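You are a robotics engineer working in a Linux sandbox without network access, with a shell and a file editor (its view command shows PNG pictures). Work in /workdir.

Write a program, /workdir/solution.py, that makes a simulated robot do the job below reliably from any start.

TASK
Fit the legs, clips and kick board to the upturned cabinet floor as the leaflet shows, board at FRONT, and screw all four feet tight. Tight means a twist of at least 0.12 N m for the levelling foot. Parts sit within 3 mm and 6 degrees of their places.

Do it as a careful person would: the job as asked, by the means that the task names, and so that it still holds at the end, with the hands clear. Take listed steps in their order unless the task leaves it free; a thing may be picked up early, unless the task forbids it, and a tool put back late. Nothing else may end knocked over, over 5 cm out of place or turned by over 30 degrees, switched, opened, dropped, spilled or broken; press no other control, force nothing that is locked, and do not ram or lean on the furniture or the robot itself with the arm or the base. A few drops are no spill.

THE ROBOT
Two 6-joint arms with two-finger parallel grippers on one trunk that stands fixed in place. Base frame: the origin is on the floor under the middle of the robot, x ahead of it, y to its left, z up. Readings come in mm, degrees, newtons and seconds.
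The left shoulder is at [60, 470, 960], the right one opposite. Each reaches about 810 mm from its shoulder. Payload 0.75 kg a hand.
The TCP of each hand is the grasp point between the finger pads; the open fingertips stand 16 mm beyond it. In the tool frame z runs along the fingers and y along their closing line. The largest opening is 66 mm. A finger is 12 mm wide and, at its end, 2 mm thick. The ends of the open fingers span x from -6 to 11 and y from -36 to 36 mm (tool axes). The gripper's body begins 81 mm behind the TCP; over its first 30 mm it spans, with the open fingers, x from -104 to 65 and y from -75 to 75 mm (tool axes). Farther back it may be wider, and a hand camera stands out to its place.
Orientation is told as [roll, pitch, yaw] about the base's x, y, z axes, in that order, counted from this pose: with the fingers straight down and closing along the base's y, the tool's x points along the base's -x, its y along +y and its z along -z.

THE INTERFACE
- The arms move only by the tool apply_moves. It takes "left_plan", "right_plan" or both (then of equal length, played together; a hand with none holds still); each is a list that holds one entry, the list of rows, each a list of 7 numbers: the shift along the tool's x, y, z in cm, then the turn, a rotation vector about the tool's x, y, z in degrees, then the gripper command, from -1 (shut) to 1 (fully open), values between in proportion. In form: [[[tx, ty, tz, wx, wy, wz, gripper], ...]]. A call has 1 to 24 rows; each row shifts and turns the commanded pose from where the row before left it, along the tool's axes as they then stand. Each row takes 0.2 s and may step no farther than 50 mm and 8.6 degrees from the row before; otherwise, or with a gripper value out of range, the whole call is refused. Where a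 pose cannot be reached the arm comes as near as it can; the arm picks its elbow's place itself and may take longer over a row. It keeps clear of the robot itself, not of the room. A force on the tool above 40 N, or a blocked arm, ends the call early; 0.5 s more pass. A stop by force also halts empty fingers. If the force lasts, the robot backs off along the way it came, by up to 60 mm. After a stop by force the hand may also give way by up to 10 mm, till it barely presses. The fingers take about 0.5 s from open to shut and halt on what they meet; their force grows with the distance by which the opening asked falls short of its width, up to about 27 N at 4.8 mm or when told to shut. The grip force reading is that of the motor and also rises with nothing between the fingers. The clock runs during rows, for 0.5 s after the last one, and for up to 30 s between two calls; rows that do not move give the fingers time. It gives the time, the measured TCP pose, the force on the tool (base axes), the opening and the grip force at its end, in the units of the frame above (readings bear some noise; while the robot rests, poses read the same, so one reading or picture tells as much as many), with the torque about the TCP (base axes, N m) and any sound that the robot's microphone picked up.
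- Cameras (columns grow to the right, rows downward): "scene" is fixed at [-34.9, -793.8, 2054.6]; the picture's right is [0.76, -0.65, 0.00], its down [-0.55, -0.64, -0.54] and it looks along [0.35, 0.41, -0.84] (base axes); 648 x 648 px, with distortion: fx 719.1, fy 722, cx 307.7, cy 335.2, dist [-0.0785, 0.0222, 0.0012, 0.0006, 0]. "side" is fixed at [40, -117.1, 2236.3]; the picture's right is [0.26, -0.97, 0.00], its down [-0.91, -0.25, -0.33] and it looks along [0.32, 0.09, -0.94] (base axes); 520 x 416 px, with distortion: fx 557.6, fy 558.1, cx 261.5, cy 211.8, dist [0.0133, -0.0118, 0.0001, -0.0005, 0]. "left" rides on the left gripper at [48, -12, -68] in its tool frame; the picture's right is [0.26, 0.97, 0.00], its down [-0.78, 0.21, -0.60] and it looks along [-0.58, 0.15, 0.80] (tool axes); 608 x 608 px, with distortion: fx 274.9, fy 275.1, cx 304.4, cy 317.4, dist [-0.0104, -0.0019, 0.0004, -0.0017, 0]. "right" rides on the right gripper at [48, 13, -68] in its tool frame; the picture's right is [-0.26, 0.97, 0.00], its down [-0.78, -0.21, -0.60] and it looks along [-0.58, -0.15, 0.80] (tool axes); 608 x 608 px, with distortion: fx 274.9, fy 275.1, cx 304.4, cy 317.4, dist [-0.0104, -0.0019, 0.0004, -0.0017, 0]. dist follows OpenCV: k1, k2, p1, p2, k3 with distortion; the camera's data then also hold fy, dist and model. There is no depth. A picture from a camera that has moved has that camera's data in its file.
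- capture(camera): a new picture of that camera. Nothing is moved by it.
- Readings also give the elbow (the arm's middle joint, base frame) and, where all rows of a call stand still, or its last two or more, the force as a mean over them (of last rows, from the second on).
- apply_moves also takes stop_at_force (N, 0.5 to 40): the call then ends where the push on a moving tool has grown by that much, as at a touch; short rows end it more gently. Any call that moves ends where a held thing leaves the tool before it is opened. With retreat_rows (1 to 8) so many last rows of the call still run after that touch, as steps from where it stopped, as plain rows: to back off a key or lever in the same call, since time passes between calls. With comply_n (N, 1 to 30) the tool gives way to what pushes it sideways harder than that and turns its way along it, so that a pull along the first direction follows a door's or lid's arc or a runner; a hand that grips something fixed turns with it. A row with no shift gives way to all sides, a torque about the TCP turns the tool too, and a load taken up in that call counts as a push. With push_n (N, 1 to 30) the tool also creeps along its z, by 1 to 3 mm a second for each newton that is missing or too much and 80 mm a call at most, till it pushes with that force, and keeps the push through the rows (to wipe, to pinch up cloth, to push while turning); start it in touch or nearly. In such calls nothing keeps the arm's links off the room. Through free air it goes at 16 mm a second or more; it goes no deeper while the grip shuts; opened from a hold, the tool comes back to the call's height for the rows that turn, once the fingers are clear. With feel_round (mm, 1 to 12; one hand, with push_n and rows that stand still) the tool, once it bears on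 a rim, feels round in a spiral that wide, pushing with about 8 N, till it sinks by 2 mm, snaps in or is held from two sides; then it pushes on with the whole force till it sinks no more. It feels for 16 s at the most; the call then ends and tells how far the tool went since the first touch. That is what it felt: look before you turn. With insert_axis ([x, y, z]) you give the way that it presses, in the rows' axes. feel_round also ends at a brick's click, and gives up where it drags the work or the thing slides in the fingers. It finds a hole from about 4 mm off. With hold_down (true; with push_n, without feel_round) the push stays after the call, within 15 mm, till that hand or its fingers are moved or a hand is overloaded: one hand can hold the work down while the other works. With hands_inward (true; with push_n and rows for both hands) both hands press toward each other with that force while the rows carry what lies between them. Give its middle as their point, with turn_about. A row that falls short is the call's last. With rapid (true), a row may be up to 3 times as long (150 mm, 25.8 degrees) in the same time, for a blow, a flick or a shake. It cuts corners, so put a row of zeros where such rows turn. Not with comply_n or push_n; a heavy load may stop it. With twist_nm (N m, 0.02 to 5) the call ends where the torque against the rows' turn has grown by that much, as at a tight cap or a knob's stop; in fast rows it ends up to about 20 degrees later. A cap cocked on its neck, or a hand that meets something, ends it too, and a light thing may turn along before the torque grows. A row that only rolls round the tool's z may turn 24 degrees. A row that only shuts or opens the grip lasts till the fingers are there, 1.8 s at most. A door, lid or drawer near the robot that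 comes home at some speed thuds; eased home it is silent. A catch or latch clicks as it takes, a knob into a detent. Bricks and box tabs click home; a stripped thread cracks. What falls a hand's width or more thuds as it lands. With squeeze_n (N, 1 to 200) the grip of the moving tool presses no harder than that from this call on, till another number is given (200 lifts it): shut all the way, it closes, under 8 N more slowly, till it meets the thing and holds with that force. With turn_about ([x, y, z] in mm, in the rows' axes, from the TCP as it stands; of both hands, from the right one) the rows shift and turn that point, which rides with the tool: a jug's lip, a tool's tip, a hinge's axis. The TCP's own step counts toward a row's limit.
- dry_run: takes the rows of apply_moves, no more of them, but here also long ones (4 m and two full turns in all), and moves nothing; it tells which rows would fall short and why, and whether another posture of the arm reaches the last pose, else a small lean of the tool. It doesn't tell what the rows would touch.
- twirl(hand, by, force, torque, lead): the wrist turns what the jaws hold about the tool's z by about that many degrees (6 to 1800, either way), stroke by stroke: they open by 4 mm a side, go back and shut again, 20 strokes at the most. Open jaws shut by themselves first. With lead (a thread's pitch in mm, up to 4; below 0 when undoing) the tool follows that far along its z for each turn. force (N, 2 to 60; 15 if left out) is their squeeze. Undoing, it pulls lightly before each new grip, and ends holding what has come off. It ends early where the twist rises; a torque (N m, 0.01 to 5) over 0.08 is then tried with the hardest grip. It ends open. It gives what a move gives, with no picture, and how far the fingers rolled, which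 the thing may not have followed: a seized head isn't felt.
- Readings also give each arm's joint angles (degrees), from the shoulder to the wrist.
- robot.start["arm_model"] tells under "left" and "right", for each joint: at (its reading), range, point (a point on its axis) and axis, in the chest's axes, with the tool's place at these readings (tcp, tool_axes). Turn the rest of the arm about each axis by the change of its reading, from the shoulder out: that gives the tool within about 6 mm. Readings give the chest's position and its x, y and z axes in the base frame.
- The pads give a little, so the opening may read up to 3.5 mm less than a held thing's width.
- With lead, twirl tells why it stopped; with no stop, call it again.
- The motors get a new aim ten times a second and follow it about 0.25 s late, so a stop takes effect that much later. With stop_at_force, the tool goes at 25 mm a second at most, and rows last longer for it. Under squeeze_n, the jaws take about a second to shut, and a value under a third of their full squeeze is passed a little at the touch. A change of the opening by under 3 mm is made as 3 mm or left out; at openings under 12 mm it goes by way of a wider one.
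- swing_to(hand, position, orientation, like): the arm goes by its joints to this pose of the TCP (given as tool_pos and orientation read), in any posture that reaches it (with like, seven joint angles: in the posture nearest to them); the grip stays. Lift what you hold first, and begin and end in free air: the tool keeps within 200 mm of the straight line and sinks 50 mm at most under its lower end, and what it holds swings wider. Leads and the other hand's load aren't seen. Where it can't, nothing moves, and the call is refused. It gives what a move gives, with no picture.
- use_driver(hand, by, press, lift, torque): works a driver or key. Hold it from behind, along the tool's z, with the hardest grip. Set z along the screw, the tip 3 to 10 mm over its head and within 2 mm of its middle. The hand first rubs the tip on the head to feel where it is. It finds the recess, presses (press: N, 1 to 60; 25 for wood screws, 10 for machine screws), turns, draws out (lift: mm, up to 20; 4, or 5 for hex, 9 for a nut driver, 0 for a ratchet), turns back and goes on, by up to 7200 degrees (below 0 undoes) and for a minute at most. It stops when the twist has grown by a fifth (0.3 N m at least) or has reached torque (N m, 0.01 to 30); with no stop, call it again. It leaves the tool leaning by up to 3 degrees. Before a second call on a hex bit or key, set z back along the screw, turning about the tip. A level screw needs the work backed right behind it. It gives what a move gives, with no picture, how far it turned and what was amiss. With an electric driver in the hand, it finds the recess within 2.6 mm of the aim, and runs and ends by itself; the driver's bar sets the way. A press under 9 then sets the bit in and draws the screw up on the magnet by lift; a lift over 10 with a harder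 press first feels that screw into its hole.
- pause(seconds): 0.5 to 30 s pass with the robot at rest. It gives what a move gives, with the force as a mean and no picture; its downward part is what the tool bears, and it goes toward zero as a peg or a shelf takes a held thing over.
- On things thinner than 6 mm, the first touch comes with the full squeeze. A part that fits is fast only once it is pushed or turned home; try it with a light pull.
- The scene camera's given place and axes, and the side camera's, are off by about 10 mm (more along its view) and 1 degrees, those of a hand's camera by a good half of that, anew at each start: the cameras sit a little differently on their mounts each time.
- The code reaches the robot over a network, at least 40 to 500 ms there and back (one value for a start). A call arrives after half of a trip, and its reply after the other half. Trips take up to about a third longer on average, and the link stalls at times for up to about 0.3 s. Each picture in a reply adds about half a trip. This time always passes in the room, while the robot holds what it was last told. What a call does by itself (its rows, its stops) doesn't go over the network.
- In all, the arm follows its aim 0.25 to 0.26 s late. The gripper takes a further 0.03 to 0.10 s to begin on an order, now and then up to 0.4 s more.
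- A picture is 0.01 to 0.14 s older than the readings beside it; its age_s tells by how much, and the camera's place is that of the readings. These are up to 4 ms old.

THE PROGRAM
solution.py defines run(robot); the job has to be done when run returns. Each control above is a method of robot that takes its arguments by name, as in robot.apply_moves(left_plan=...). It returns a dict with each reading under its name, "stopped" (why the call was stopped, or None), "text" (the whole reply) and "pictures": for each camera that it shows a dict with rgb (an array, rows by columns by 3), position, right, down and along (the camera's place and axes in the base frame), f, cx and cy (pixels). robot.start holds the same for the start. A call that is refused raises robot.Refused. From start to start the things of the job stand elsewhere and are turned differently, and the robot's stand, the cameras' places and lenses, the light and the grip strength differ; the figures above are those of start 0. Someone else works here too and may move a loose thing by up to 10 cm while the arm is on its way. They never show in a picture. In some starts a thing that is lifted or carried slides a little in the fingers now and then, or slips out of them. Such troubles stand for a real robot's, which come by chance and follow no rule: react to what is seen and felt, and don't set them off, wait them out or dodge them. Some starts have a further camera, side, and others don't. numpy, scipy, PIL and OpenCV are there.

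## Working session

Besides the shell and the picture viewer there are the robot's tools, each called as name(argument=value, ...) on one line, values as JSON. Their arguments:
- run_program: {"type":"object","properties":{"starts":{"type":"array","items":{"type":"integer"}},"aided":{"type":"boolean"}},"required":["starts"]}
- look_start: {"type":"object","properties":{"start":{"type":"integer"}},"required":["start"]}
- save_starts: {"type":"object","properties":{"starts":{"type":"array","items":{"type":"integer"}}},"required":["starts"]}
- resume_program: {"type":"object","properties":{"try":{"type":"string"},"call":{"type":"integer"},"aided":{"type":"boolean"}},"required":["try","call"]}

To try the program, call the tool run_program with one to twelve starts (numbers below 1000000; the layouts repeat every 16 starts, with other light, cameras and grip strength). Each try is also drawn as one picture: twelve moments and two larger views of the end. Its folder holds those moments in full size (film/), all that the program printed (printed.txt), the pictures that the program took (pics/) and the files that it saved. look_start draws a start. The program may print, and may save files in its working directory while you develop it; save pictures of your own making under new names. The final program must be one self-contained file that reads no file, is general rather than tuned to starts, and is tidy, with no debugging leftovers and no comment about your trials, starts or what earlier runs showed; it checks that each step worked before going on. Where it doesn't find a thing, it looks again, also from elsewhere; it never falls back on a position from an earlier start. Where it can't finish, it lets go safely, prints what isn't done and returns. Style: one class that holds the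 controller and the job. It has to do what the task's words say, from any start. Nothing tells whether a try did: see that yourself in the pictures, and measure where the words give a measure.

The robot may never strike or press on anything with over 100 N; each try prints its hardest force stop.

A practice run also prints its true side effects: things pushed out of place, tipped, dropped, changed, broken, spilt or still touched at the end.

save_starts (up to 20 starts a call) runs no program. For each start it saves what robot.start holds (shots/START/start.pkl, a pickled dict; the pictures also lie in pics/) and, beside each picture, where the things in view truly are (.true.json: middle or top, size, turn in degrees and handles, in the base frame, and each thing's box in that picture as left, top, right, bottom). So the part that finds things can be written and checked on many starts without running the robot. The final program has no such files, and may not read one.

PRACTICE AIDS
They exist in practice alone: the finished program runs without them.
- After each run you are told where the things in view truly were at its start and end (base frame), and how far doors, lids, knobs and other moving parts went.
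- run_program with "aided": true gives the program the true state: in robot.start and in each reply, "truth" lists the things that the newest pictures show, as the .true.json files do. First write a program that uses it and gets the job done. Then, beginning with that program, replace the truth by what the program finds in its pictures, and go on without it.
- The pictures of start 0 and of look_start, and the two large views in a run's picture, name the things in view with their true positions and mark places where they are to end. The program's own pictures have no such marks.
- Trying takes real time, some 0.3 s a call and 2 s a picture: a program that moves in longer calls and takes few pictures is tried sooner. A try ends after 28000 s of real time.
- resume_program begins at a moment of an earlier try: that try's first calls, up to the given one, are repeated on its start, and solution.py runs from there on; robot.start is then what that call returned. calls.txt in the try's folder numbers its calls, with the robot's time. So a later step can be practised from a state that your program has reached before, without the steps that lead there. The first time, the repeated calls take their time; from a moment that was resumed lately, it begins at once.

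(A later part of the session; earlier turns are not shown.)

View /workdir/runs/033_start1004/film.png

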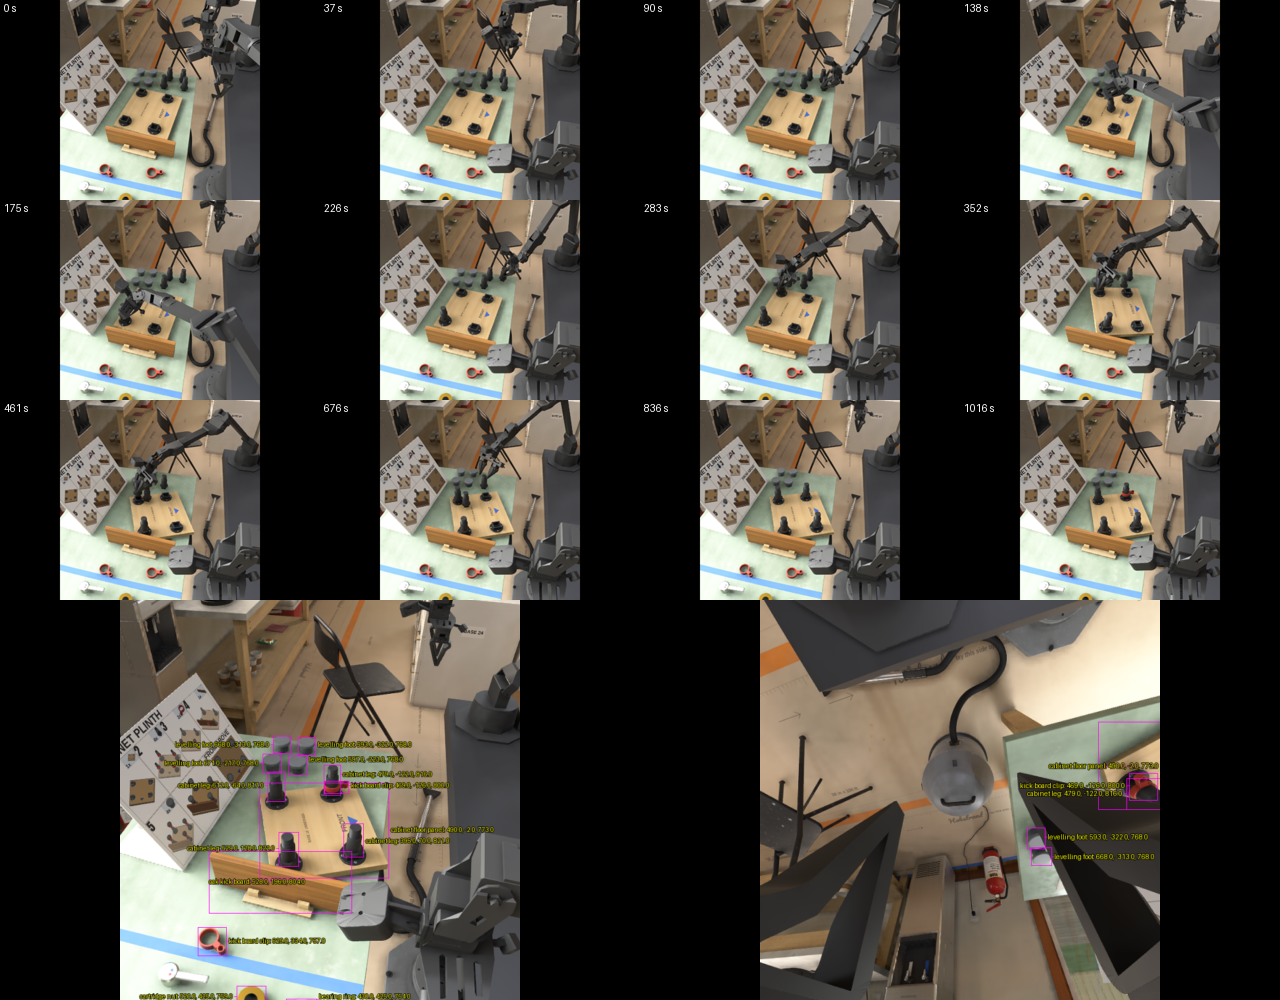

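View /workdir/runs/033_start1006/film.png

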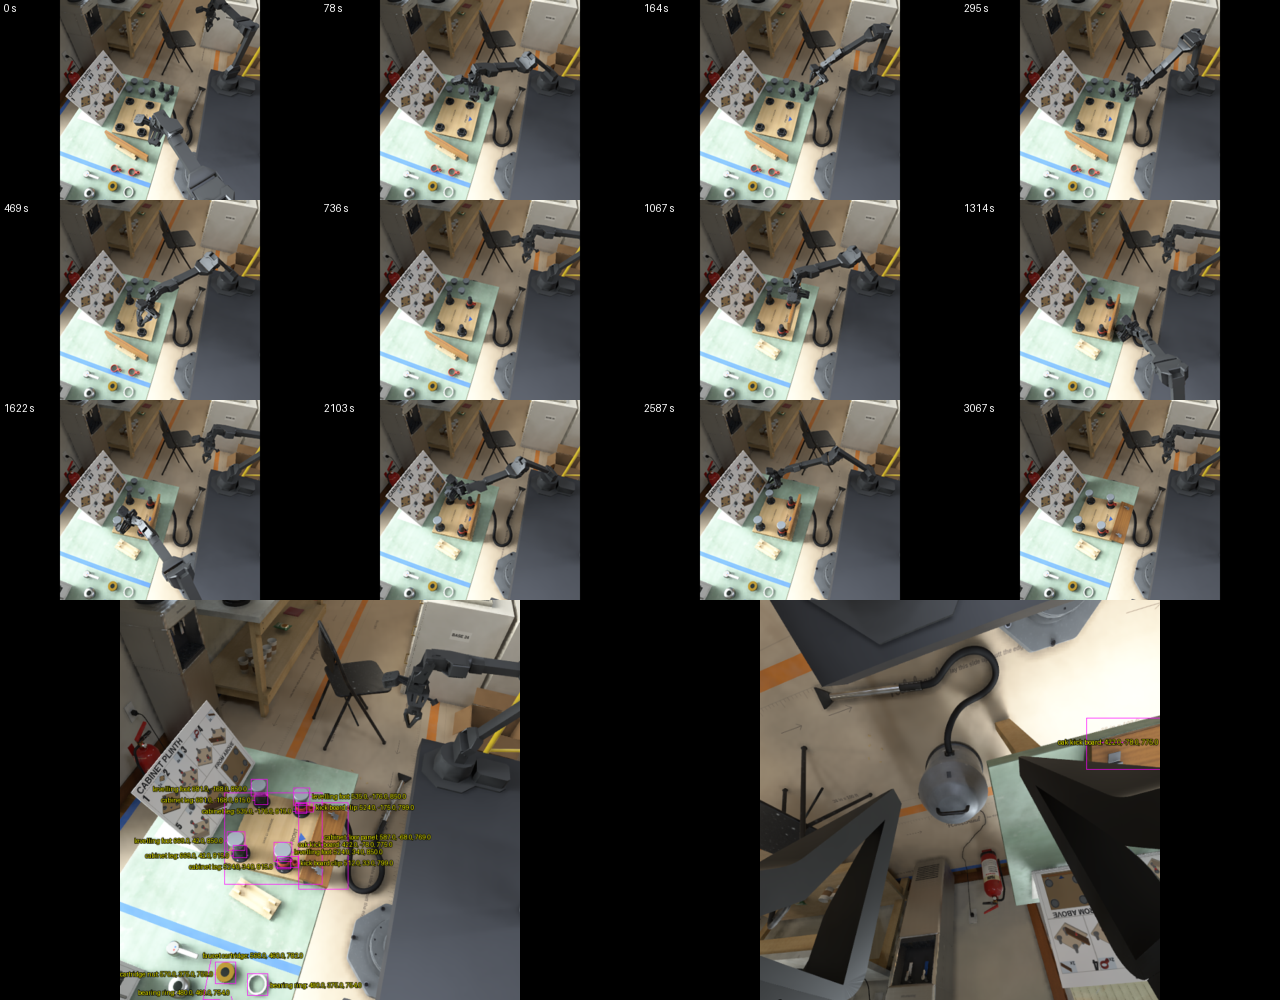

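```bash
cd /workdir && cat seg.sh; W=190 ./seg.sh runs/033_start1004 112 200 | head -150
```

```text
#!/bin/bash
# seg.sh RUNDIR from to [exclude regex]
awk -F'[][]' -v a=$2 -v b=$3 '$2>=a && $2<=b' $1/debug.txt | grep -vE "${4:-settle|seed|again}" | cut -c1-${W:-160}
[112]    pressed [0.53 4.48 0.82] [-2.1, -1.0, 15.1]
[115]   look 115 right 2.0s pa0:0.97/156 le6H:0.82/85 fo9:0.76/29 fo10:0.70/101
[115]        in hand [  31.2     0.08   36.31   25.85 -139.93   -8.64]
[118]    pressed [3.   7.73 0.99] [3.0, 3.3, 10.3]
[119]    pressed [2.56 7.51 0.93] [12.2, 9.6, 17.5]
[122]   look 122 right 2.5s pa0:0.91/149 le6H:0.78/81 fo9:0.74/42 fo10:0.81/112 fo12:0.94/51
[122]        in hand [  30.8     0.15   36.62   25.82 -140.68   -8.3 ]
[129]    pressed [1.33 5.62 0.5 ] [-13.7, -9.2, 11.8]
[130]    pressed [2.39 4.38 0.73] [-4.5, -5.9, 14.5]
[133]   look 133 right 4.2s pa0:0.92/164 le6H:0.74/78 fo9:0.61/33 fo10:0.78/112
[133]        in hand [  32.25    0.     35.38   25.   -138.24   -8.84]
[135]    pressed [1.78 6.81 0.39] [-8.2, -3.5, 12.3]
[136]    pressed [0.77 4.58 0.61] [5.4, 6.5, 20.4]
[139]   look 139 right 3.3s pa0:0.94/162 le6H:0.69/75 fo9:0.48/33 fo10:0.80/111
[139]        in hand [  33.41   -0.24   34.29   24.13 -136.08   -9.48]
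[144]    pressed [2.39 4.3  0.91] [4.8, 5.8, 10.7]
[145]    pressed [2.44 4.44 0.76] [-5.8, -6.2, 14.5]
[148]   look 148 right 2.2s pa0:0.93/164 le6H:0.82/73 fo9:0.59/29 fo10:0.73/108
[148]        in hand [  33.92   -0.44   35.32   23.53 -135.58   -9.64]
[150]    pressed [1.95 3.91 0.28] [-13.5, -10.5, 8.6]
[151]    pressed [ 2.39 11.26  1.2 ] [5.7, 6.5, 19.5]
[152]    pressed [ 3.16 10.8   1.61] [5.9, 4.9, 27.0]
[152] SETBACK a leg does not come down
[154]   look 154 right 15.0s pa0:0.02/186? bo1:0.65/118 re2:0.00/55 le6H:0.34/93? le7:0.18/56?
[154]        in hand [  33.92   -0.44   35.32   23.53 -135.58   -9.64]
[154]       true lL z62 t12 | board [array([ 80.6, 214.3,  -9.9,   0. ,   0.1, -86.8])]
[154] SETBACK the panel is not where it was
[155] search ['panel', 'leg']
[159]   look 159 left 13.7s bo0:0.90/192 re1:0.67/155 cl2:0.90/180 cl3:0.85/117 le5:0.06/112? pa11:0.69/499 le12:0.73/55
[162]   look 162 right 2.4s bo0:0.95/82 le5:0.06/0? fo7:0.64/39 fo8:0.77/96 pa11:0.72/206
[162]        in hand [  33.92   -0.44   35.32   23.53 -135.58   -9.64]
[162]       true  | board [array([ 221.9,  173.5,  -11. ,   -0.3,    0.1, -115.1])]
[164]   look 164 right 2.3s le5:0.06/0? fo7:0.75/40 fo8:0.78/105 pa11:0.54/123
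[164]        in hand [  33.92   -0.44   35.32   23.53 -135.58   -9.64]
[164]       true  | board [array([ 222.2,  173.5,  -11.2,   -0.3,    0.1, -115.2])]
[166]    pressed [ 1.26 -0.19  0.36] [-4.9, -4.8, 5.7]
[170]   look 170 right 1.2s le5:0.06/0? fo7:0.71/41 fo8:0.80/100 pa11:0.68/155
[170]       true  | board [array([ 223.7,  173.6,  -11.4,   -0.4,    0. , -115.5])]
[170] plan rear right leg [ 481.05 -304.68  749.99] right 1.66 tilt 40.0 z 48.93 None
[172]   look 172 right 3.3s le4:0.95/110 le5:0.06/0? le6:0.91/97 fo7:0.86/107 fo8:0.85/55 fo9:0.89/37 fo10:0.88/93 pa11:0.99/67
[172]       true  | board [array([ 228.1,  170.9,  -11.4,   -0.4,    0.1, -116.8])]
[172]    approach [-0.09  0.46  0.   -0.   -0.01  0.3 ] 23.15
[176]   look 176 right 1.3s le4:0.81/125 le5:0.06/0? le6:0.97/65 fo7:0.91/22
[176]       true  | board [array([ 227.9,  170.9,  -11.4,   -0.4,    0.1, -116.8])]
[178]    width 30.1 33.0
[180]   look 180 right 1.7s le4H:0.82/98 le5:0.06/0? le6:0.93/83 fo7:0.71/62
[180]        in hand [  32.66   -0.35   37.7    20.67 -138.27   -7.72]
[180]       true  | board [array([ 228. ,  170.9,  -11.4,   -0.4,    0.1, -116.8])]
[180]    like 0.67
[180] CHECKPOINT held_rear_right_leg call 180 time 443.8
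[182]   look 182 right 8.8s bo0:0.92/153 re1:0.71/58 le4H:0.79/98 le5:0.06/0? pa11:0.56/149 le12:0.40/30
[182]        in hand [  32.7    -0.32   37.69   20.16 -138.04   -7.54]
[182]       true  | board [array([ 226.2,  172.2,  -11.7,   -0.5,    0.1, -116.1])]
[184]   look 184 right 10.3s bo0:0.88/119 re1:0.67/55 le4H:0.55/86 le5:0.06/0? pa11:0.34/152?
[184]        in hand [  32.69   -0.37   37.76   20.24 -138.04   -7.6 ]
[184]       true  | board [array([ 226.3,  172.1,  -11.7,   -0.5,    0.1, -115.9])]
[184] SETBACK the panel is not where it was
[185] search ['panel']
[187]   look 187 right 18.2s bo0:0.83/153 le4H:0.78/96 le5:0.52/82 le6:0.96/112 fo7:0.88/104 fo9:0.81/106 fo10:0.99/71 pa11:0.54/340 le12:0.16/63
[187]        in hand [  32.75   -0.4    37.75   20.25 -137.94   -7.65]
[189]   look 189 right 19.9s bo0:0.86/159 re1:0.80/56 le4H:0.70/103 le5:0.81/62 pa11:0.40/222 le12:0.93/55
[189]        in hand [  34.32   -0.4    39.89   19.89 -138.28   -7.36]
[189]       true  | board [array([ 230.6,  173.1,  -11.7,   -0.6,    0.2, -115.9])]
[191]   look 191 right 3.2s bo0:0.89/87 re1:0.70/63 le4H:0.72/97 le5:0.97/32 pa11:0.42/105 le12:0.91/80
[191]        in hand [  34.13   -0.4    40.07   19.56 -138.68   -7.11]
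[191]       true  | board [array([ 230.4,  173. ,  -11.8,   -0.6,    0.2, -115.9])]
[196]    pressed [1.4  1.46 0.38] [-6.1, -3.9, 6.3]
[200]   look 200 right 36.7s bo0:0.83/29 re1:0.79/58 le4:0.92/85 le5:1.00/23 pa11:0.83/75 le12:0.16/74?
[200]       true  | board [array([ 222.4,  166.9,  -11.8,   -0.6,    0.2, -114.2])]
[200] search ['leg']
```

```bash
cd /workdir && W=200 ./seg.sh runs/033_start1006 1000 1082 | head -150
```

```text
[1000]   look 1000 right 1.2s pa0:0.88/312 cl1:0.89/70 cl2:0.75/65 le3:0.88/26 le4:0.91/23 fo6:0.98/60 bo9:0.80/108 re10:0.98/139 fo11:1.00/54 fo12:0.87/101
[1000]       true lR z22 t0 lL z22 t0 cL z42 t0 cR z42 t0 bR z18 t0 | board [array([ 0.2, -3.3, -0.1, -0. ,  0.2, -0.2])]
[1000]    foot 1100.11 [ -58.84 -105.29   82.29] 0.33 0.98 1 262.11
[1002]    width 50.8 11.0
[1003] !! stopped: stopped in row 3 (right hand): the torque grew by the amount asked; the commanded pose is now the measured one
[1004]    stroke 2.89 [0.68 0.24 0.27] 50.8 [19.5, 11.8, 9.7] [-0.35, 0.21, 0.03]
[1006]   look 1006 right 1.3s pa0:0.92/311 cl1:0.92/76 cl2:0.77/64 le3:0.86/28 le4:0.91/22 fo6:1.00/66 bo9:0.87/112 re10:0.95/154 fo11:1.00/54 fo12:0.88/100
[1006]       true lR z22 t0 lL z22 t0 cL z42 t0 cR z42 t0 bR z18 t0 | board [array([ 0.3, -3.3, -0.1, -0. ,  0.2, -0.2])]
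[1006]    foot 1150.11 [ -58.78 -105.21   82.24] 0.42 1.0 2 265.0
[1007] CHECKPOINT tight_front_right_foot call 1007 time 2815.8
[1007] inspect right 8.47
[1009]   look 1009 right 2.0s pa0:0.95/378 cl1:0.93/27 cl2:0.97/77 le3:0.96/23 le4:0.98/44 le5:0.62/21 fo6:0.85/82 fo8:0.86/44 bo9:0.84/235 re10:0.94/111 fo11:0.95/63 fo12:0.84/106
[1009]       true lR z22 t0 lL z22 t0 cL z42 t0 cR z42 t0 bR z18 t0 | board [array([ 0.7, -3.3, -0.1,  0.1,  0.2, -0.3])]
[1009] inspect left 9.9
[1012]   look 1012 left 1.5s pa0:0.95/403 cl1:0.92/66 cl2:0.96/24 le3:0.52/23 le4:0.96/28 le5:0.79/24 fo6:0.82/106 le7:0.61/31 fo8:0.84/113 bo9:0.95/97 re10:0.94/49 fo12:0.79/90
[1012]       true lR z22 t0 lL z22 t0 cL z42 t0 cR z42 t0 bR z18 t0 | board [array([ 0.8, -3.1, -0.3, -0. ,  0.2, -0.3])]
[1012]    offset front board [ 0.76 -3.15 -0.3  -0.04  0.22 -0.27] 0.95 97
[1014] plan front board [476.38 -74.09 767.84] right 3.82 tilt 5.0 z 78.26 None
[1017]   look 1017 right 3.8s pa0:0.96/148 cl1:0.98/60 cl2:0.79/28 le3:0.60/20 bo9:0.98/64 re10:0.88/97 fo12:0.74/85
[1017]       true lR z22 t0 lL z22 t0 cL z42 t0 cR z42 t0 bR z18 t0 | board [array([ 0.8, -3.1, -0.3, -0. ,  0.2, -0.3])]
[1017]    approach [-0.18  0.08  0.03  0.03 -0.05 -0.05] 36.82
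[1020]   look 1020 right 0.7s pa0:0.99/85 cl1:0.93/55 le3:0.68/25 bo9:0.71/48 re10:0.92/65 fo12:0.77/87
[1020]       true lR z22 t0 lL z22 t0 cL z42 t0 cR z42 t0 bR z18 t0 | board [array([ 0.8, -3. , -0.3,  0. ,  0.2, -0.4])]
[1023]    width 15.8 23.0
[1023] CHECKPOINT held_front_board call 1023 time 2863.2
[1027]    pressed [ 0.82 -0.22  0.12] [-17.6, -16.1, 3.2]
[1030] inspect right 7.67
[1032]   look 1032 right 2.8s pa0:0.94/405 cl1:0.97/66 cl2:0.90/81 le3:0.71/21 le4:0.94/36 fo6:0.95/87 le7:1.00/20 fo8:0.93/59 bo9:0.57/237 re10:0.94/172 fo11:0.95/57 fo12:0.87/99
[1032]       true lR z22 t0 lL z22 t0 cL z42 t0 cR z42 t0 bR z18 t0 | board [array([-4.7,  8.2, -1.4, -0.8,  2.5,  0. ])]
[1032] inspect left 9.81
[1035]   look 1035 left 4.7s pa0:0.96/416 cl1:0.96/72 le3:0.48/25 le4:0.96/28 le5:0.87/23 fo6:0.85/106 le7:0.66/32 fo8:0.81/115 bo9:0.52/103 re10:1.00/42 fo12:0.80/88
[1035]       true lR z22 t0 lL z22 t0 cL z42 t0 cR z42 t0 bR z18 t0 | board [array([-4.8,  7.3, -0.5, -0.8,  2.7,  0.1])]
[1035]    offset front board [-4.84  7.26 -0.52 -0.84  2.68  0.06] 0.52 103
[1035] SETBACK the front board does not sit right
[1037] plan front board [469.98 -63.97 767.62] right 5.1 tilt 5.0 z 78.26 None
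[1041]   look 1041 right 3.3s pa0:0.93/167 cl1:0.95/60 bo9:0.69/55 re10:0.98/93 fo12:0.94/68
[1041]       true lR z22 t0 lL z22 t0 cL z42 t0 cR z42 t0 bR z18 t0 | board [array([-4.9,  7.3, -0.5, -0.8,  2.6, -0. ])]
[1041]    approach [-0.25  0.03 -0.03  0.03 -0.05 -0.1 ] 40.0
[1045]   look 1045 right 0.8s pa0:0.99/73 cl1:0.98/43 bo9:0.73/48 re10:0.91/98 fo12:0.70/66
[1045]       true lR z22 t0 lL z22 t0 cL z42 t0 cR z42 t0 bR z18 t0 | board [array([-4.8,  7.3, -0.5, -0.8,  2.6, -0.1])]
[1050]    width 15.8 22.7
[1052]   look 1052 right 0.5s pa0:1.00/68 bo9H:0.93/42 re10:0.97/63 fo12:0.69/49
[1052]        in hand [  10.17   -0.03   78.74  125.09 -124.56   -5.52]
[1052]       true lR z22 t0 lL z22 t0 cL z42 t0 cR z42 t0 bR z31 t1 | board [array([-1.7,  7.9, 12.2, -0.3,  1.9, -0.7])]
[1052]    like 1.89
[1052] CHECKPOINT held_front_board call 1052 time 2940.9
[1054]   look 1054 right 0.8s pa0:0.99/131 fo6:0.90/20 bo9H:0.98/42
[1054]        in hand [  10.14   -0.11   78.75  125.24 -124.49   -5.57]
[1054]       true lR z22 t0 lL z22 t0 cL z42 t0 cR z42 t0 bR z118 t1 | board [array([ 0.4, -1.8, 98.8,  0.1, -0.5, -0.2])]
[1056]   look 1056 right 0.5s pa0:0.96/102 bo9H:0.95/40 fo12:1.00/25
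[1056]        in hand [  10.13   -0.25   78.76  125.31 -124.53   -5.66]
[1056]       true lR z22 t0 lL z22 t0 cL z42 t0 cR z42 t0 bR z74 t1 | board [array([-0.4, -2. , 54.9, -0.4,  0. , -0.3])]
[1058]   look 1058 right 0.7s pa0:0.97/94 cl2:1.00/17 bo9H:0.93/41 re10:0.92/25 fo12:0.64/44
[1058]        in hand [  10.15   -0.35   78.75  125.35 -124.55   -5.75]
[1058]       true lR z22 t0 lL z22 t0 cL z42 t0 cR z42 t0 bR z62 t1 | board [array([-3.5, -1.7, 43.2, -0.1, -0.1, -0.1])]
[1059]    pressed [ 1.27 -6.08  0.58] [-14.1, -12.7, -3.5]
[1061]   look 1061 right 0.6s pa0:1.00/74 bo9H:0.95/42 re10:0.91/74 fo12:0.79/47
[1061]        in hand [  10.17   -0.43   78.75  125.38 -124.58   -5.81]
[1061]       true lR z22 t0 lL z22 t0 cL z42 t0 cR z42 t0 bR z34 t1 | board [array([-2.3,  0.4, 15.5, -0.1,  0.1,  0.1])]
[1063]    pressed [1.44 5.67 0.66] [2.2, 2.0, 12.9]
[1064]    pressed [1.45 2.13 0.31] [-16.6, -12.7, 10.7]
[1065]    pressed [0.89 3.94 0.38] [0.7, 2.0, 13.6]
[1066]    pressed [1.68 2.73 0.43] [-17.4, -12.8, 17.9]
[1069] inspect right 8.67
[1071]   look 1071 right 21.9s pa0:0.90/396 cl1:0.95/22 cl2:0.99/74 le3:1.00/24 le4:0.95/43 fo6:0.89/84 fo8:0.92/49 bo9:0.10/125? re10:0.88/107 fo11:0.92/63 fo12:0.83/104
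[1071]       true lR z22 t0 lL z22 t0 cL z42 t0 cR z42 t0 bR z-21 t102 | board [array([-0.3,  2.3,  3.2,  0.3, -0.3,  0.4])]
[1071] inspect left 9.17
[1074]   look 1074 left 19.3s pa0:0.82/458 cl1:0.85/95 cl2:0.95/75 le4:0.97/40 le5:0.73/22 fo6:0.87/102 le7:0.76/21 fo8:0.79/108 bo9:0.09/152?? re10:0.82/74 fo11:0.86/22 fo12:0.99/79
[1074]       true lR z22 t0 lL z22 t0 cL z42 t0 cR z42 t0 bR z-21 t102 | board [array([-0.3,  2.3,  3.2,  0.3, -0.3,  0.4])]
[1074] SETBACK the front board does not sit right
[1076] search ['board']
[1079]   look 1079 right 12.5s pa0:0.72/376 cl1:0.74/100 cl2:0.88/88 le4:1.00/32 fo6:0.92/78 fo8:0.89/104 bo9:0.73/82 re10:0.85/232 fo12:0.92/61
[1079] Traceback (most recent call last):
```

```bash
cd /workdir && cat tr.py; grep -nE "offset front board|SETBACK|CHECKPOINT|plan front board| strokes " runs/033_start1006/debug.txt | cut -c1-170
```

```text
"""tr.py RUN kinds call.. : true poses in the panel frame at these captures"""
exec(open('/workdir/dev/off.py').read())
L=pickle.load(open(sys.argv[1]+'/log.pkl','rb')); kinds=sys.argv[2].split(',')
off=int(os.environ.get('OFF',0)); P=None; want=set(map(int,sys.argv[3:]))
for n,e in enumerate(L):
    t=e.get('reply',{}).get('truth')
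    if not t or (e['name']!='capture' and n): continue
    tt=true_things(t)
    for k,T,_ in tt:
        if k=='panel': P=T
    if n+off in want or not want:
        print(n+off,'panel',P[:2,3],round(yaw_of(P)),' '.join(f"{k}{(inv(P)@T)[:3,3].round(1).tolist()}/{wrapped(yaw_of(inv(P)@T)):.0f}/t{tl:.0f}" for k,T,tl in tt if k in kinds and abs((inv(P)@T)[1,3])<260))
78:[46] CHECKPOINT surveyed call 46 time 147.5
114:[80] CHECKPOINT held_rear_left_leg call 80 time 240.3
131:[96] CHECKPOINT rear_left_leg call 96 time 276.8
146:[108] CHECKPOINT held_rear_right_leg call 108 time 309.4
200:[154] CHECKPOINT rear_right_leg call 154 time 427.0
215:[167] CHECKPOINT held_front_left_leg call 167 time 460.5
231:[181] CHECKPOINT front_left_leg call 181 time 495.3
249:[197] CHECKPOINT held_front_right_leg call 197 time 530.9
268:[211] CHECKPOINT front_right_leg call 211 time 562.7
311:[249] CHECKPOINT held_front_right_clip call 249 time 675.1
339:[273] CHECKPOINT front_right_clip call 273 time 728.0
353:[285] CHECKPOINT held_front_left_clip call 285 time 756.9
374:[305] CHECKPOINT front_left_clip call 305 time 798.9
375:[305] plan front board [570.55 163.74 758.08] left 17.19 tilt 10.0 z 78.52 [-165.  120.    0.   -0.   -0.  -15.]
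400:[330] plan front board [410.12  46.34 750.13] right 2.88 tilt 20.0 z 79.03 None
418:[343] CHECKPOINT held_front_board call 343 time 897.0
447:[365]    offset front board [-4.45  5.79  0.33 -1.03  2.63  0.29] 0.7 173
448:[365] SETBACK the front board does not sit right
449:[367] plan front board [471.95 -64.7  768.48] right 3.52 tilt 15.0 z 78.78 None
473:[381] CHECKPOINT held_front_board call 381 time 997.2
484:[392]    offset front board [-2.    4.02  0.55 -1.32  0.85 -0.  ] 0.78 176
485:[392] SETBACK the front board does not sit right
486:[394] plan front board [474.55 -66.21 768.68] right 3.25 tilt 15.0 z 78.78 None
509:[406] CHECKPOINT held_front_board call 406 time 1062.7
546:[431]    offset front board [  1.65 -12.89  -1.68   1.01  -0.38   0.58] 0.66 249
547:[431] SETBACK the front board does not sit right
548:[433] plan front board [479.74 -82.72 766.46] right 3.21 tilt 10.0 z 78.52 None
574:[448] CHECKPOINT held_front_board call 448 time 1168.1
610:[474]    offset front board [-0.91 -1.1   1.17  0.24  0.58  0.04] 0.79 117
611:[474] CHECKPOINT front_board call 474 time 1227.7
663:[512] CHECKPOINT held_rear_left_foot call 512 time 1321.5
684:[527] CHECKPOINT rear_left_foot call 527 time 1357.5
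685:[527] strokes left 16.29 350 50 tilt 60.0
864:[658] CHECKPOINT tight_rear_left_foot call 658 time 1778.7
891:[677] CHECKPOINT held_rear_right_foot call 677 time 1820.4
914:[693] CHECKPOINT rear_right_foot call 693 time 1857.2
915:[693] strokes right 10.72 60 70 tilt 50.0
1069:[811] CHECKPOINT tight_rear_right_foot call 811 time 2223.1
1090:[820] CHECKPOINT held_front_left_foot call 820 time 2242.8
1106:[832] CHECKPOINT front_left_foot call 832 time 2273.7
1107:[832] strokes left 9.09 10 100 tilt 30.0
1215:[918] CHECKPOINT tight_front_left_foot call 918 time 2553.6
1236:[932] CHECKPOINT held_front_right_foot call 932 time 2586.6
1258:[948] CHECKPOINT front_right_foot call 948 time 2621.0
1259:[948] strokes right 7.18 100 140 tilt 5.0
1326:[1007] CHECKPOINT tight_front_right_foot call 1007 time 2815.8
1333:[1012]    offset front board [ 0.76 -3.15 -0.3  -0.04  0.22 -0.27] 0.95 97
1334:[1014] plan front board [476.38 -74.09 767.84] right 3.82 tilt 5.0 z 78.26 None
1351:[1023] CHECKPOINT held_front_board call 1023 time 2863.2
1362:[1035]    offset front board [-4.84  7.26 -0.52 -0.84  2.68  0.06] 0.52 103
1363:[1035] SETBACK the front board does not sit right
1364:[1037] plan front board [469.98 -63.97 767.62] right 5.1 tilt 5.0 z 78.26 None
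1388:[1052] CHECKPOINT held_front_board call 1052 time 2940.9
1427:[1074] SETBACK the front board does not sit right
```

```bash
cd /workdir && cat src/70_planning.py
```

```text
    # ------------------------------------------------------------ planning

    def obstacles(self, without=None):
        return ([(thing.kind, self.pose_of(thing)) for thing in self.things if thing is not without]
                + [('table', pose((0, 0, TABLE_Z)))]
                + [('leaflet', self.pose_of(panel) @ LEAFLET) for panel in self.all_of('panel')])

    def room(self, arm, tools, opening, obstacles, load=()):
        """The gaps that the hand and the points of its load leave to each obstacle at each pose."""
        points = np.vstack([hand_points(opening), np.reshape(load, (-1, 3))])
        cloud = (points @ tools[:, :3, :3].transpose(0, 2, 1) + tools[:, None, :3, 3]).reshape(-1, 3)
        return np.array([gaps(kind, T, cloud).reshape(len(tools), -1).min(1) for kind, T in obstacles])

    def strain(self, arm, tools, tilt):
        """A cost for each tool pose: of nearing the joints' limits, of a twisted wrist, of another tilt."""
        e, fingers = arm.errors, tools[:, :3, 2]
        q = inverse(arm.shoulder + e[:3], tools @ inv(twist(e[12:18]))) - e[3:9] - (0, e[9], e[10], 0, 0, 0)
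        spare = np.minimum(q - JOINT_LOW, JOINT_HIGH - q) / JOINT_EASE
        outward = unit((tools[:, :3, 3] - HAND * fingers - arm.shoulder) * (1, 1, 0))
        twisted = np.degrees(np.arccos((np.cross(tools[:, :3, 1], (0, 0, 1)) * outward).sum(1).clip(-1, 1)))
        tilted = np.degrees(np.arccos(-fingers[:, 2].clip(-1, 1)))
        cost = (5 * np.exp(-spare.clip(-1)).sum(1) + (twisted / 50) ** 2 + ((tilted - tilt) / 20) ** 2
                + (tools[:, 2, 1] / 0.15) ** 2)
        return np.where((spare.min(1) > -0.5) & (twisted < 150), cost, np.inf)

    def grips_of(self, thing):
        return (PARTS if stands(self.pose_of(thing)) else FALLEN)[thing.kind].grips

    def grip_costs(self, arm, thing, T, rough=False):
        """The cost of each grip on the thing at pose T; a rough one leaves the surroundings out."""
        part, own = PARTS[thing.kind], self.grips_of(thing)
        tools = T @ own.poses
        cost = np.full(tools.shape[:2], np.inf)
        usable = (tools[..., 2, 2] < -0.4) & (np.abs(tools[..., 2, 1]) < 0.52)
        cost[usable] = self.strain(arm, tools[usable], part.tilt)
        usable = cost < 20
        if usable.any() and not rough:
            room = self.room(arm, tools[usable], part.opening, self.obstacles(thing))
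            around = self.room(arm, tools[usable], part.opening, [(thing.kind, T)])[0]
            cost[usable] += np.where((room.min(0) > 3) & (around > 3), crowding(room), np.inf)
        return np.where(usable, cost + own.cost, np.inf)

    def family_costs(self, thing, T, rough=False):
        """For both arms, the least cost among grips that differ only by a turn that doesn't matter."""
        costs = np.array([self.grip_costs(arm, thing, T, rough) for arm in self.arms])
        if not stands(T):
            costs[:] = costs.min(1, keepdims=True)
        return costs.reshape(2, 360 // PARTS[thing.kind].period, -1).min(1)

    def table(self):
        """The outline of the table as far as it was seen bare."""
        bare = cv2.morphologyEx(self.bare, cv2.MORPH_OPEN, np.ones((7, 7), np.uint8))
        count, labels = cv2.connectedComponents(cv2.dilate(bare, np.ones((9, 9), np.uint8)))
        widest = np.argmax(np.bincount(labels[bare > 0], minlength=count))
        corners = [apply(self.pose_of(panel), HULLS['panel'])[:, :2] for panel in self.all_of('panel')]
        points = np.vstack([GRID[(labels == widest) & (bare > 0)], MIDDLE, *corners])
        return cv2.convexHull(points.astype(np.float32))

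    def spots(self, thing):
        """Poses on the panel and on the table at which the thing would stand firmly, or lie if it isn't upright."""
        panel, table, here = self.pose_of(self.panel), self.table(), self.pose_of(thing)
        base = dict(board=block([0], (-50, 50), [0]), clip=block((0, -20), [0], [0])).get(thing.kind, np.zeros((1, 3)))
        stances = [(np.eye(4), PARTS[thing.kind].yaws, 20, base)]
        if not stands(here):
            stances += [(stance, range(0, 360, 360 if on_end(stance) else 30), 40, block((-30, 30), [0], [0]))
                        for stance in FALLEN[thing.kind].poses]
        elif PARTS[thing.kind].period == 360:
            stances.append((np.eye(4), [yaw_of(inv(panel) @ here)], 20, base))
        for stance, yaws, pace, base in stances:
            for spot in (upright(p, yaw) for p in block(range(-205, 120, pace), range(-340, 341, pace), [0])
                         for yaw in yaws):
                if (np.abs(apply(spot, base)) <= (118 if thing.kind == 'board' else 108, 125, 0)).all():
                    yield panel @ raised(spot, PANEL_TOP) @ stance
                elif all(cv2.pointPolygonTest(table, p[:2].tolist(), True) > 30 for p in apply(panel @ spot, base)):
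                    yield panel @ spot @ stance

    def is_free(self, thing, T, reserved=()):
        hull = apply(T, HULLS[thing.kind])
        hull[:, 2] = hull[:, 2].clip(hull[:, 2].min() + 8)
        return all(gaps(kind, other, hull).min() > 6 for kind, other in self.obstacles(thing) + list(reserved))

    def plan_route(self, thing, goal, tried=()):
        """The first carry on the thing's best way to the goal, which may lead over spots between;
        holds that were tried at the goal before are less welcome."""
        places, own = [self.pose_of(thing), goal], self.grips_of(thing)
        costs = np.array([self.family_costs(thing, T) for T in places])
        costs[1] += np.resize([8.0 * blind + 2 * tried.count(k) for k, blind in enumerate(own.blind)], costs.shape[2])
        if costs[0].min() < np.inf and costs.sum(0).min() >= DETOUR + 2 * costs.min((1, 2)).sum():
            places += self.spots(thing)
            costs = np.array(list(costs) + [self.family_costs(thing, T, True) + 1.5 for T in places[2:]])
        costs, checked = costs.reshape(len(places), -1), {0, 1}
        while True:
            cost, choice, route = cheapest_route(costs)
            if cost == np.inf:
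                return Record(cost=cost)
            if checked.issuperset(route):
                break
            k = next(k for k in route if k not in checked)
            costs[k] = self.family_costs(thing, places[k]).ravel() if self.is_free(thing, places[k]) else np.inf
            checked.add(k)
        side, family = divmod(choice, costs.shape[1] // 2)
        families = costs.shape[1] // 2 if stands(places[0]) else len(own.cost)
        alike = self.grip_costs(self.arms[side], thing, places[0]).reshape(-1, families)[:, family % families]
        grip = own.poses.reshape(-1, families, 4, 4)[np.argmin(alike), family % families]
        return Record(cost=cost, arm=self.arms[side], grip=grip, hold=family % len(own.cost),
                      spot=places[route[0]] if route else None)

    def hold_costs(self, arm, places):
        """The cost of bringing the thing in the hand to each of these poses."""
        part, tools = PARTS[arm.held.kind], np.array(places) @ inv(arm.held.local)
        cost = self.strain(arm, tools, np.degrees(np.arccos(-tools[:, 2, 2].clip(-1, 1))))
        usable = cost < 30
        if usable.any():
            room = self.room(arm, tools[usable], part.opening, self.obstacles(arm.held))
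            cost[usable] += np.where(room.min(0) > 1, crowding(room), np.inf)
        return np.where(cost < 30, cost, np.inf)

    def best_like(self, arm, place):
        """Of the poses on the panel that are as good as this one, the best for the thing in the hand,
        and its cost; on its side, the thing is to lie between level fingers."""
        closing = np.degrees(np.arctan2(*arm.held.local[1, :2]))
        turns = range(0, 360, PARTS[arm.held.kind].period) if on_end(place) else (closing, closing + 180)
        alike = np.array([place @ upright((0, 0, 0), turn) for turn in turns])
        cost = self.hold_costs(arm, self.pose_of(self.panel) @ alike)
        return alike[np.argmin(cost)], cost.min()

    def plan_view(self, point, things):
        """The arm and its pose from which most is seen of these things around a point."""
        best, view = Record(cost=np.inf), read_picture(self.robot.start['pictures']['left'])
        hide_fingers(view, self.arms[0].mount, FULL_OPENING)
        for arm in self.arms:
            bearing = np.degrees(np.arctan2(*(point - arm.shoulder)[1::-1]))
            tools = np.array([hand_pose(point, bearing + turn, tilt) @ pose((-12, 0, -distance))
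                              for turn in (-60, -30, 0, 30, 60) for tilt in (0, 15, 30, 45) for distance in (75, 115)])
            room = self.room(arm, tools, FULL_OPENING, self.obstacles())
            costs = np.where(room.min(0) > 12, self.strain(arm, tools, 20), np.inf) + arm.parked
            for cost, tool in zip(costs[costs < 6], tools[costs < 6]):
                back = inv(tool @ arm.mount)
                scene = [(thing.kind, back @ self.pose_of(thing)) for thing in things + self.things]
                cost += sum(400 / (10 + len(contour(view, scene, i).points)) for i in range(len(things)))
                if cost < best.cost:
                    best = Record(cost=cost, arm=arm, tool=tool)
        return best

    def plan_strokes(self, foot):
        """The arm, its grip on the foot and the widest good range of headings for turning it."""
        axis = upright(apply(self.pose_of(self.panel), (*foot.local[:2, 3], FOOT_END)))
        best = Record(cost=np.inf)
        for arm in self.arms:
            costs = self.grip_costs(arm, foot, axis)
            for span in range(2, 15):
                windows = np.array([np.roll(costs, k, 0) for k in range(span + 1)])
                total = (windows.max(0) + windows.mean(0)) / 2 + 45 / span
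                first, variant = np.unravel_index(np.argmin(total), total.shape)
                if total[first, variant] < best.cost:
                    best = Record(cost=total[first, variant], arm=arm, first=10 * first, span=10 * span,
                                  grip=PARTS['foot'].grips.poses[0, variant])
        return best

    def travel(self, arm, goal, opening=None):
        """Goes up, across at the lowest height that clears everything, and down to the goal."""
        start, obstacles = self.pose_of(arm), self.obstacles(arm.held)
        load = apply(arm.held.local, HULLS[arm.held.kind]) if arm.held else ()
        for height in np.arange(min(start[2, 3], goal[2, 3]), TABLE_Z + 330, 15).tolist() + [TABLE_Z + 330]:
            up, over = (raised(T, max(0, height - T[2, 3])) for T in (start, goal))
            corner = self.joints_for(arm, up)
            across = self.arc(arm, corner, self.joints_for(arm, over))
            tools = np.array([self.true_tool(arm, q) for q in [corner] + across])
            if self.room(arm, tools, FULL_OPENING, obstacles, load).min() > 22:
                break
        rise = self.line(arm, start, up) + [corner] if up[2, 3] > start[2, 3] else []
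        sink = [across[-1]] + self.line(arm, over, goal) if over[2, 3] > goal[2, 3] else []
        arm.trim = np.zeros(6)
        self.follow(arm, rise + across + sink, opening)
```

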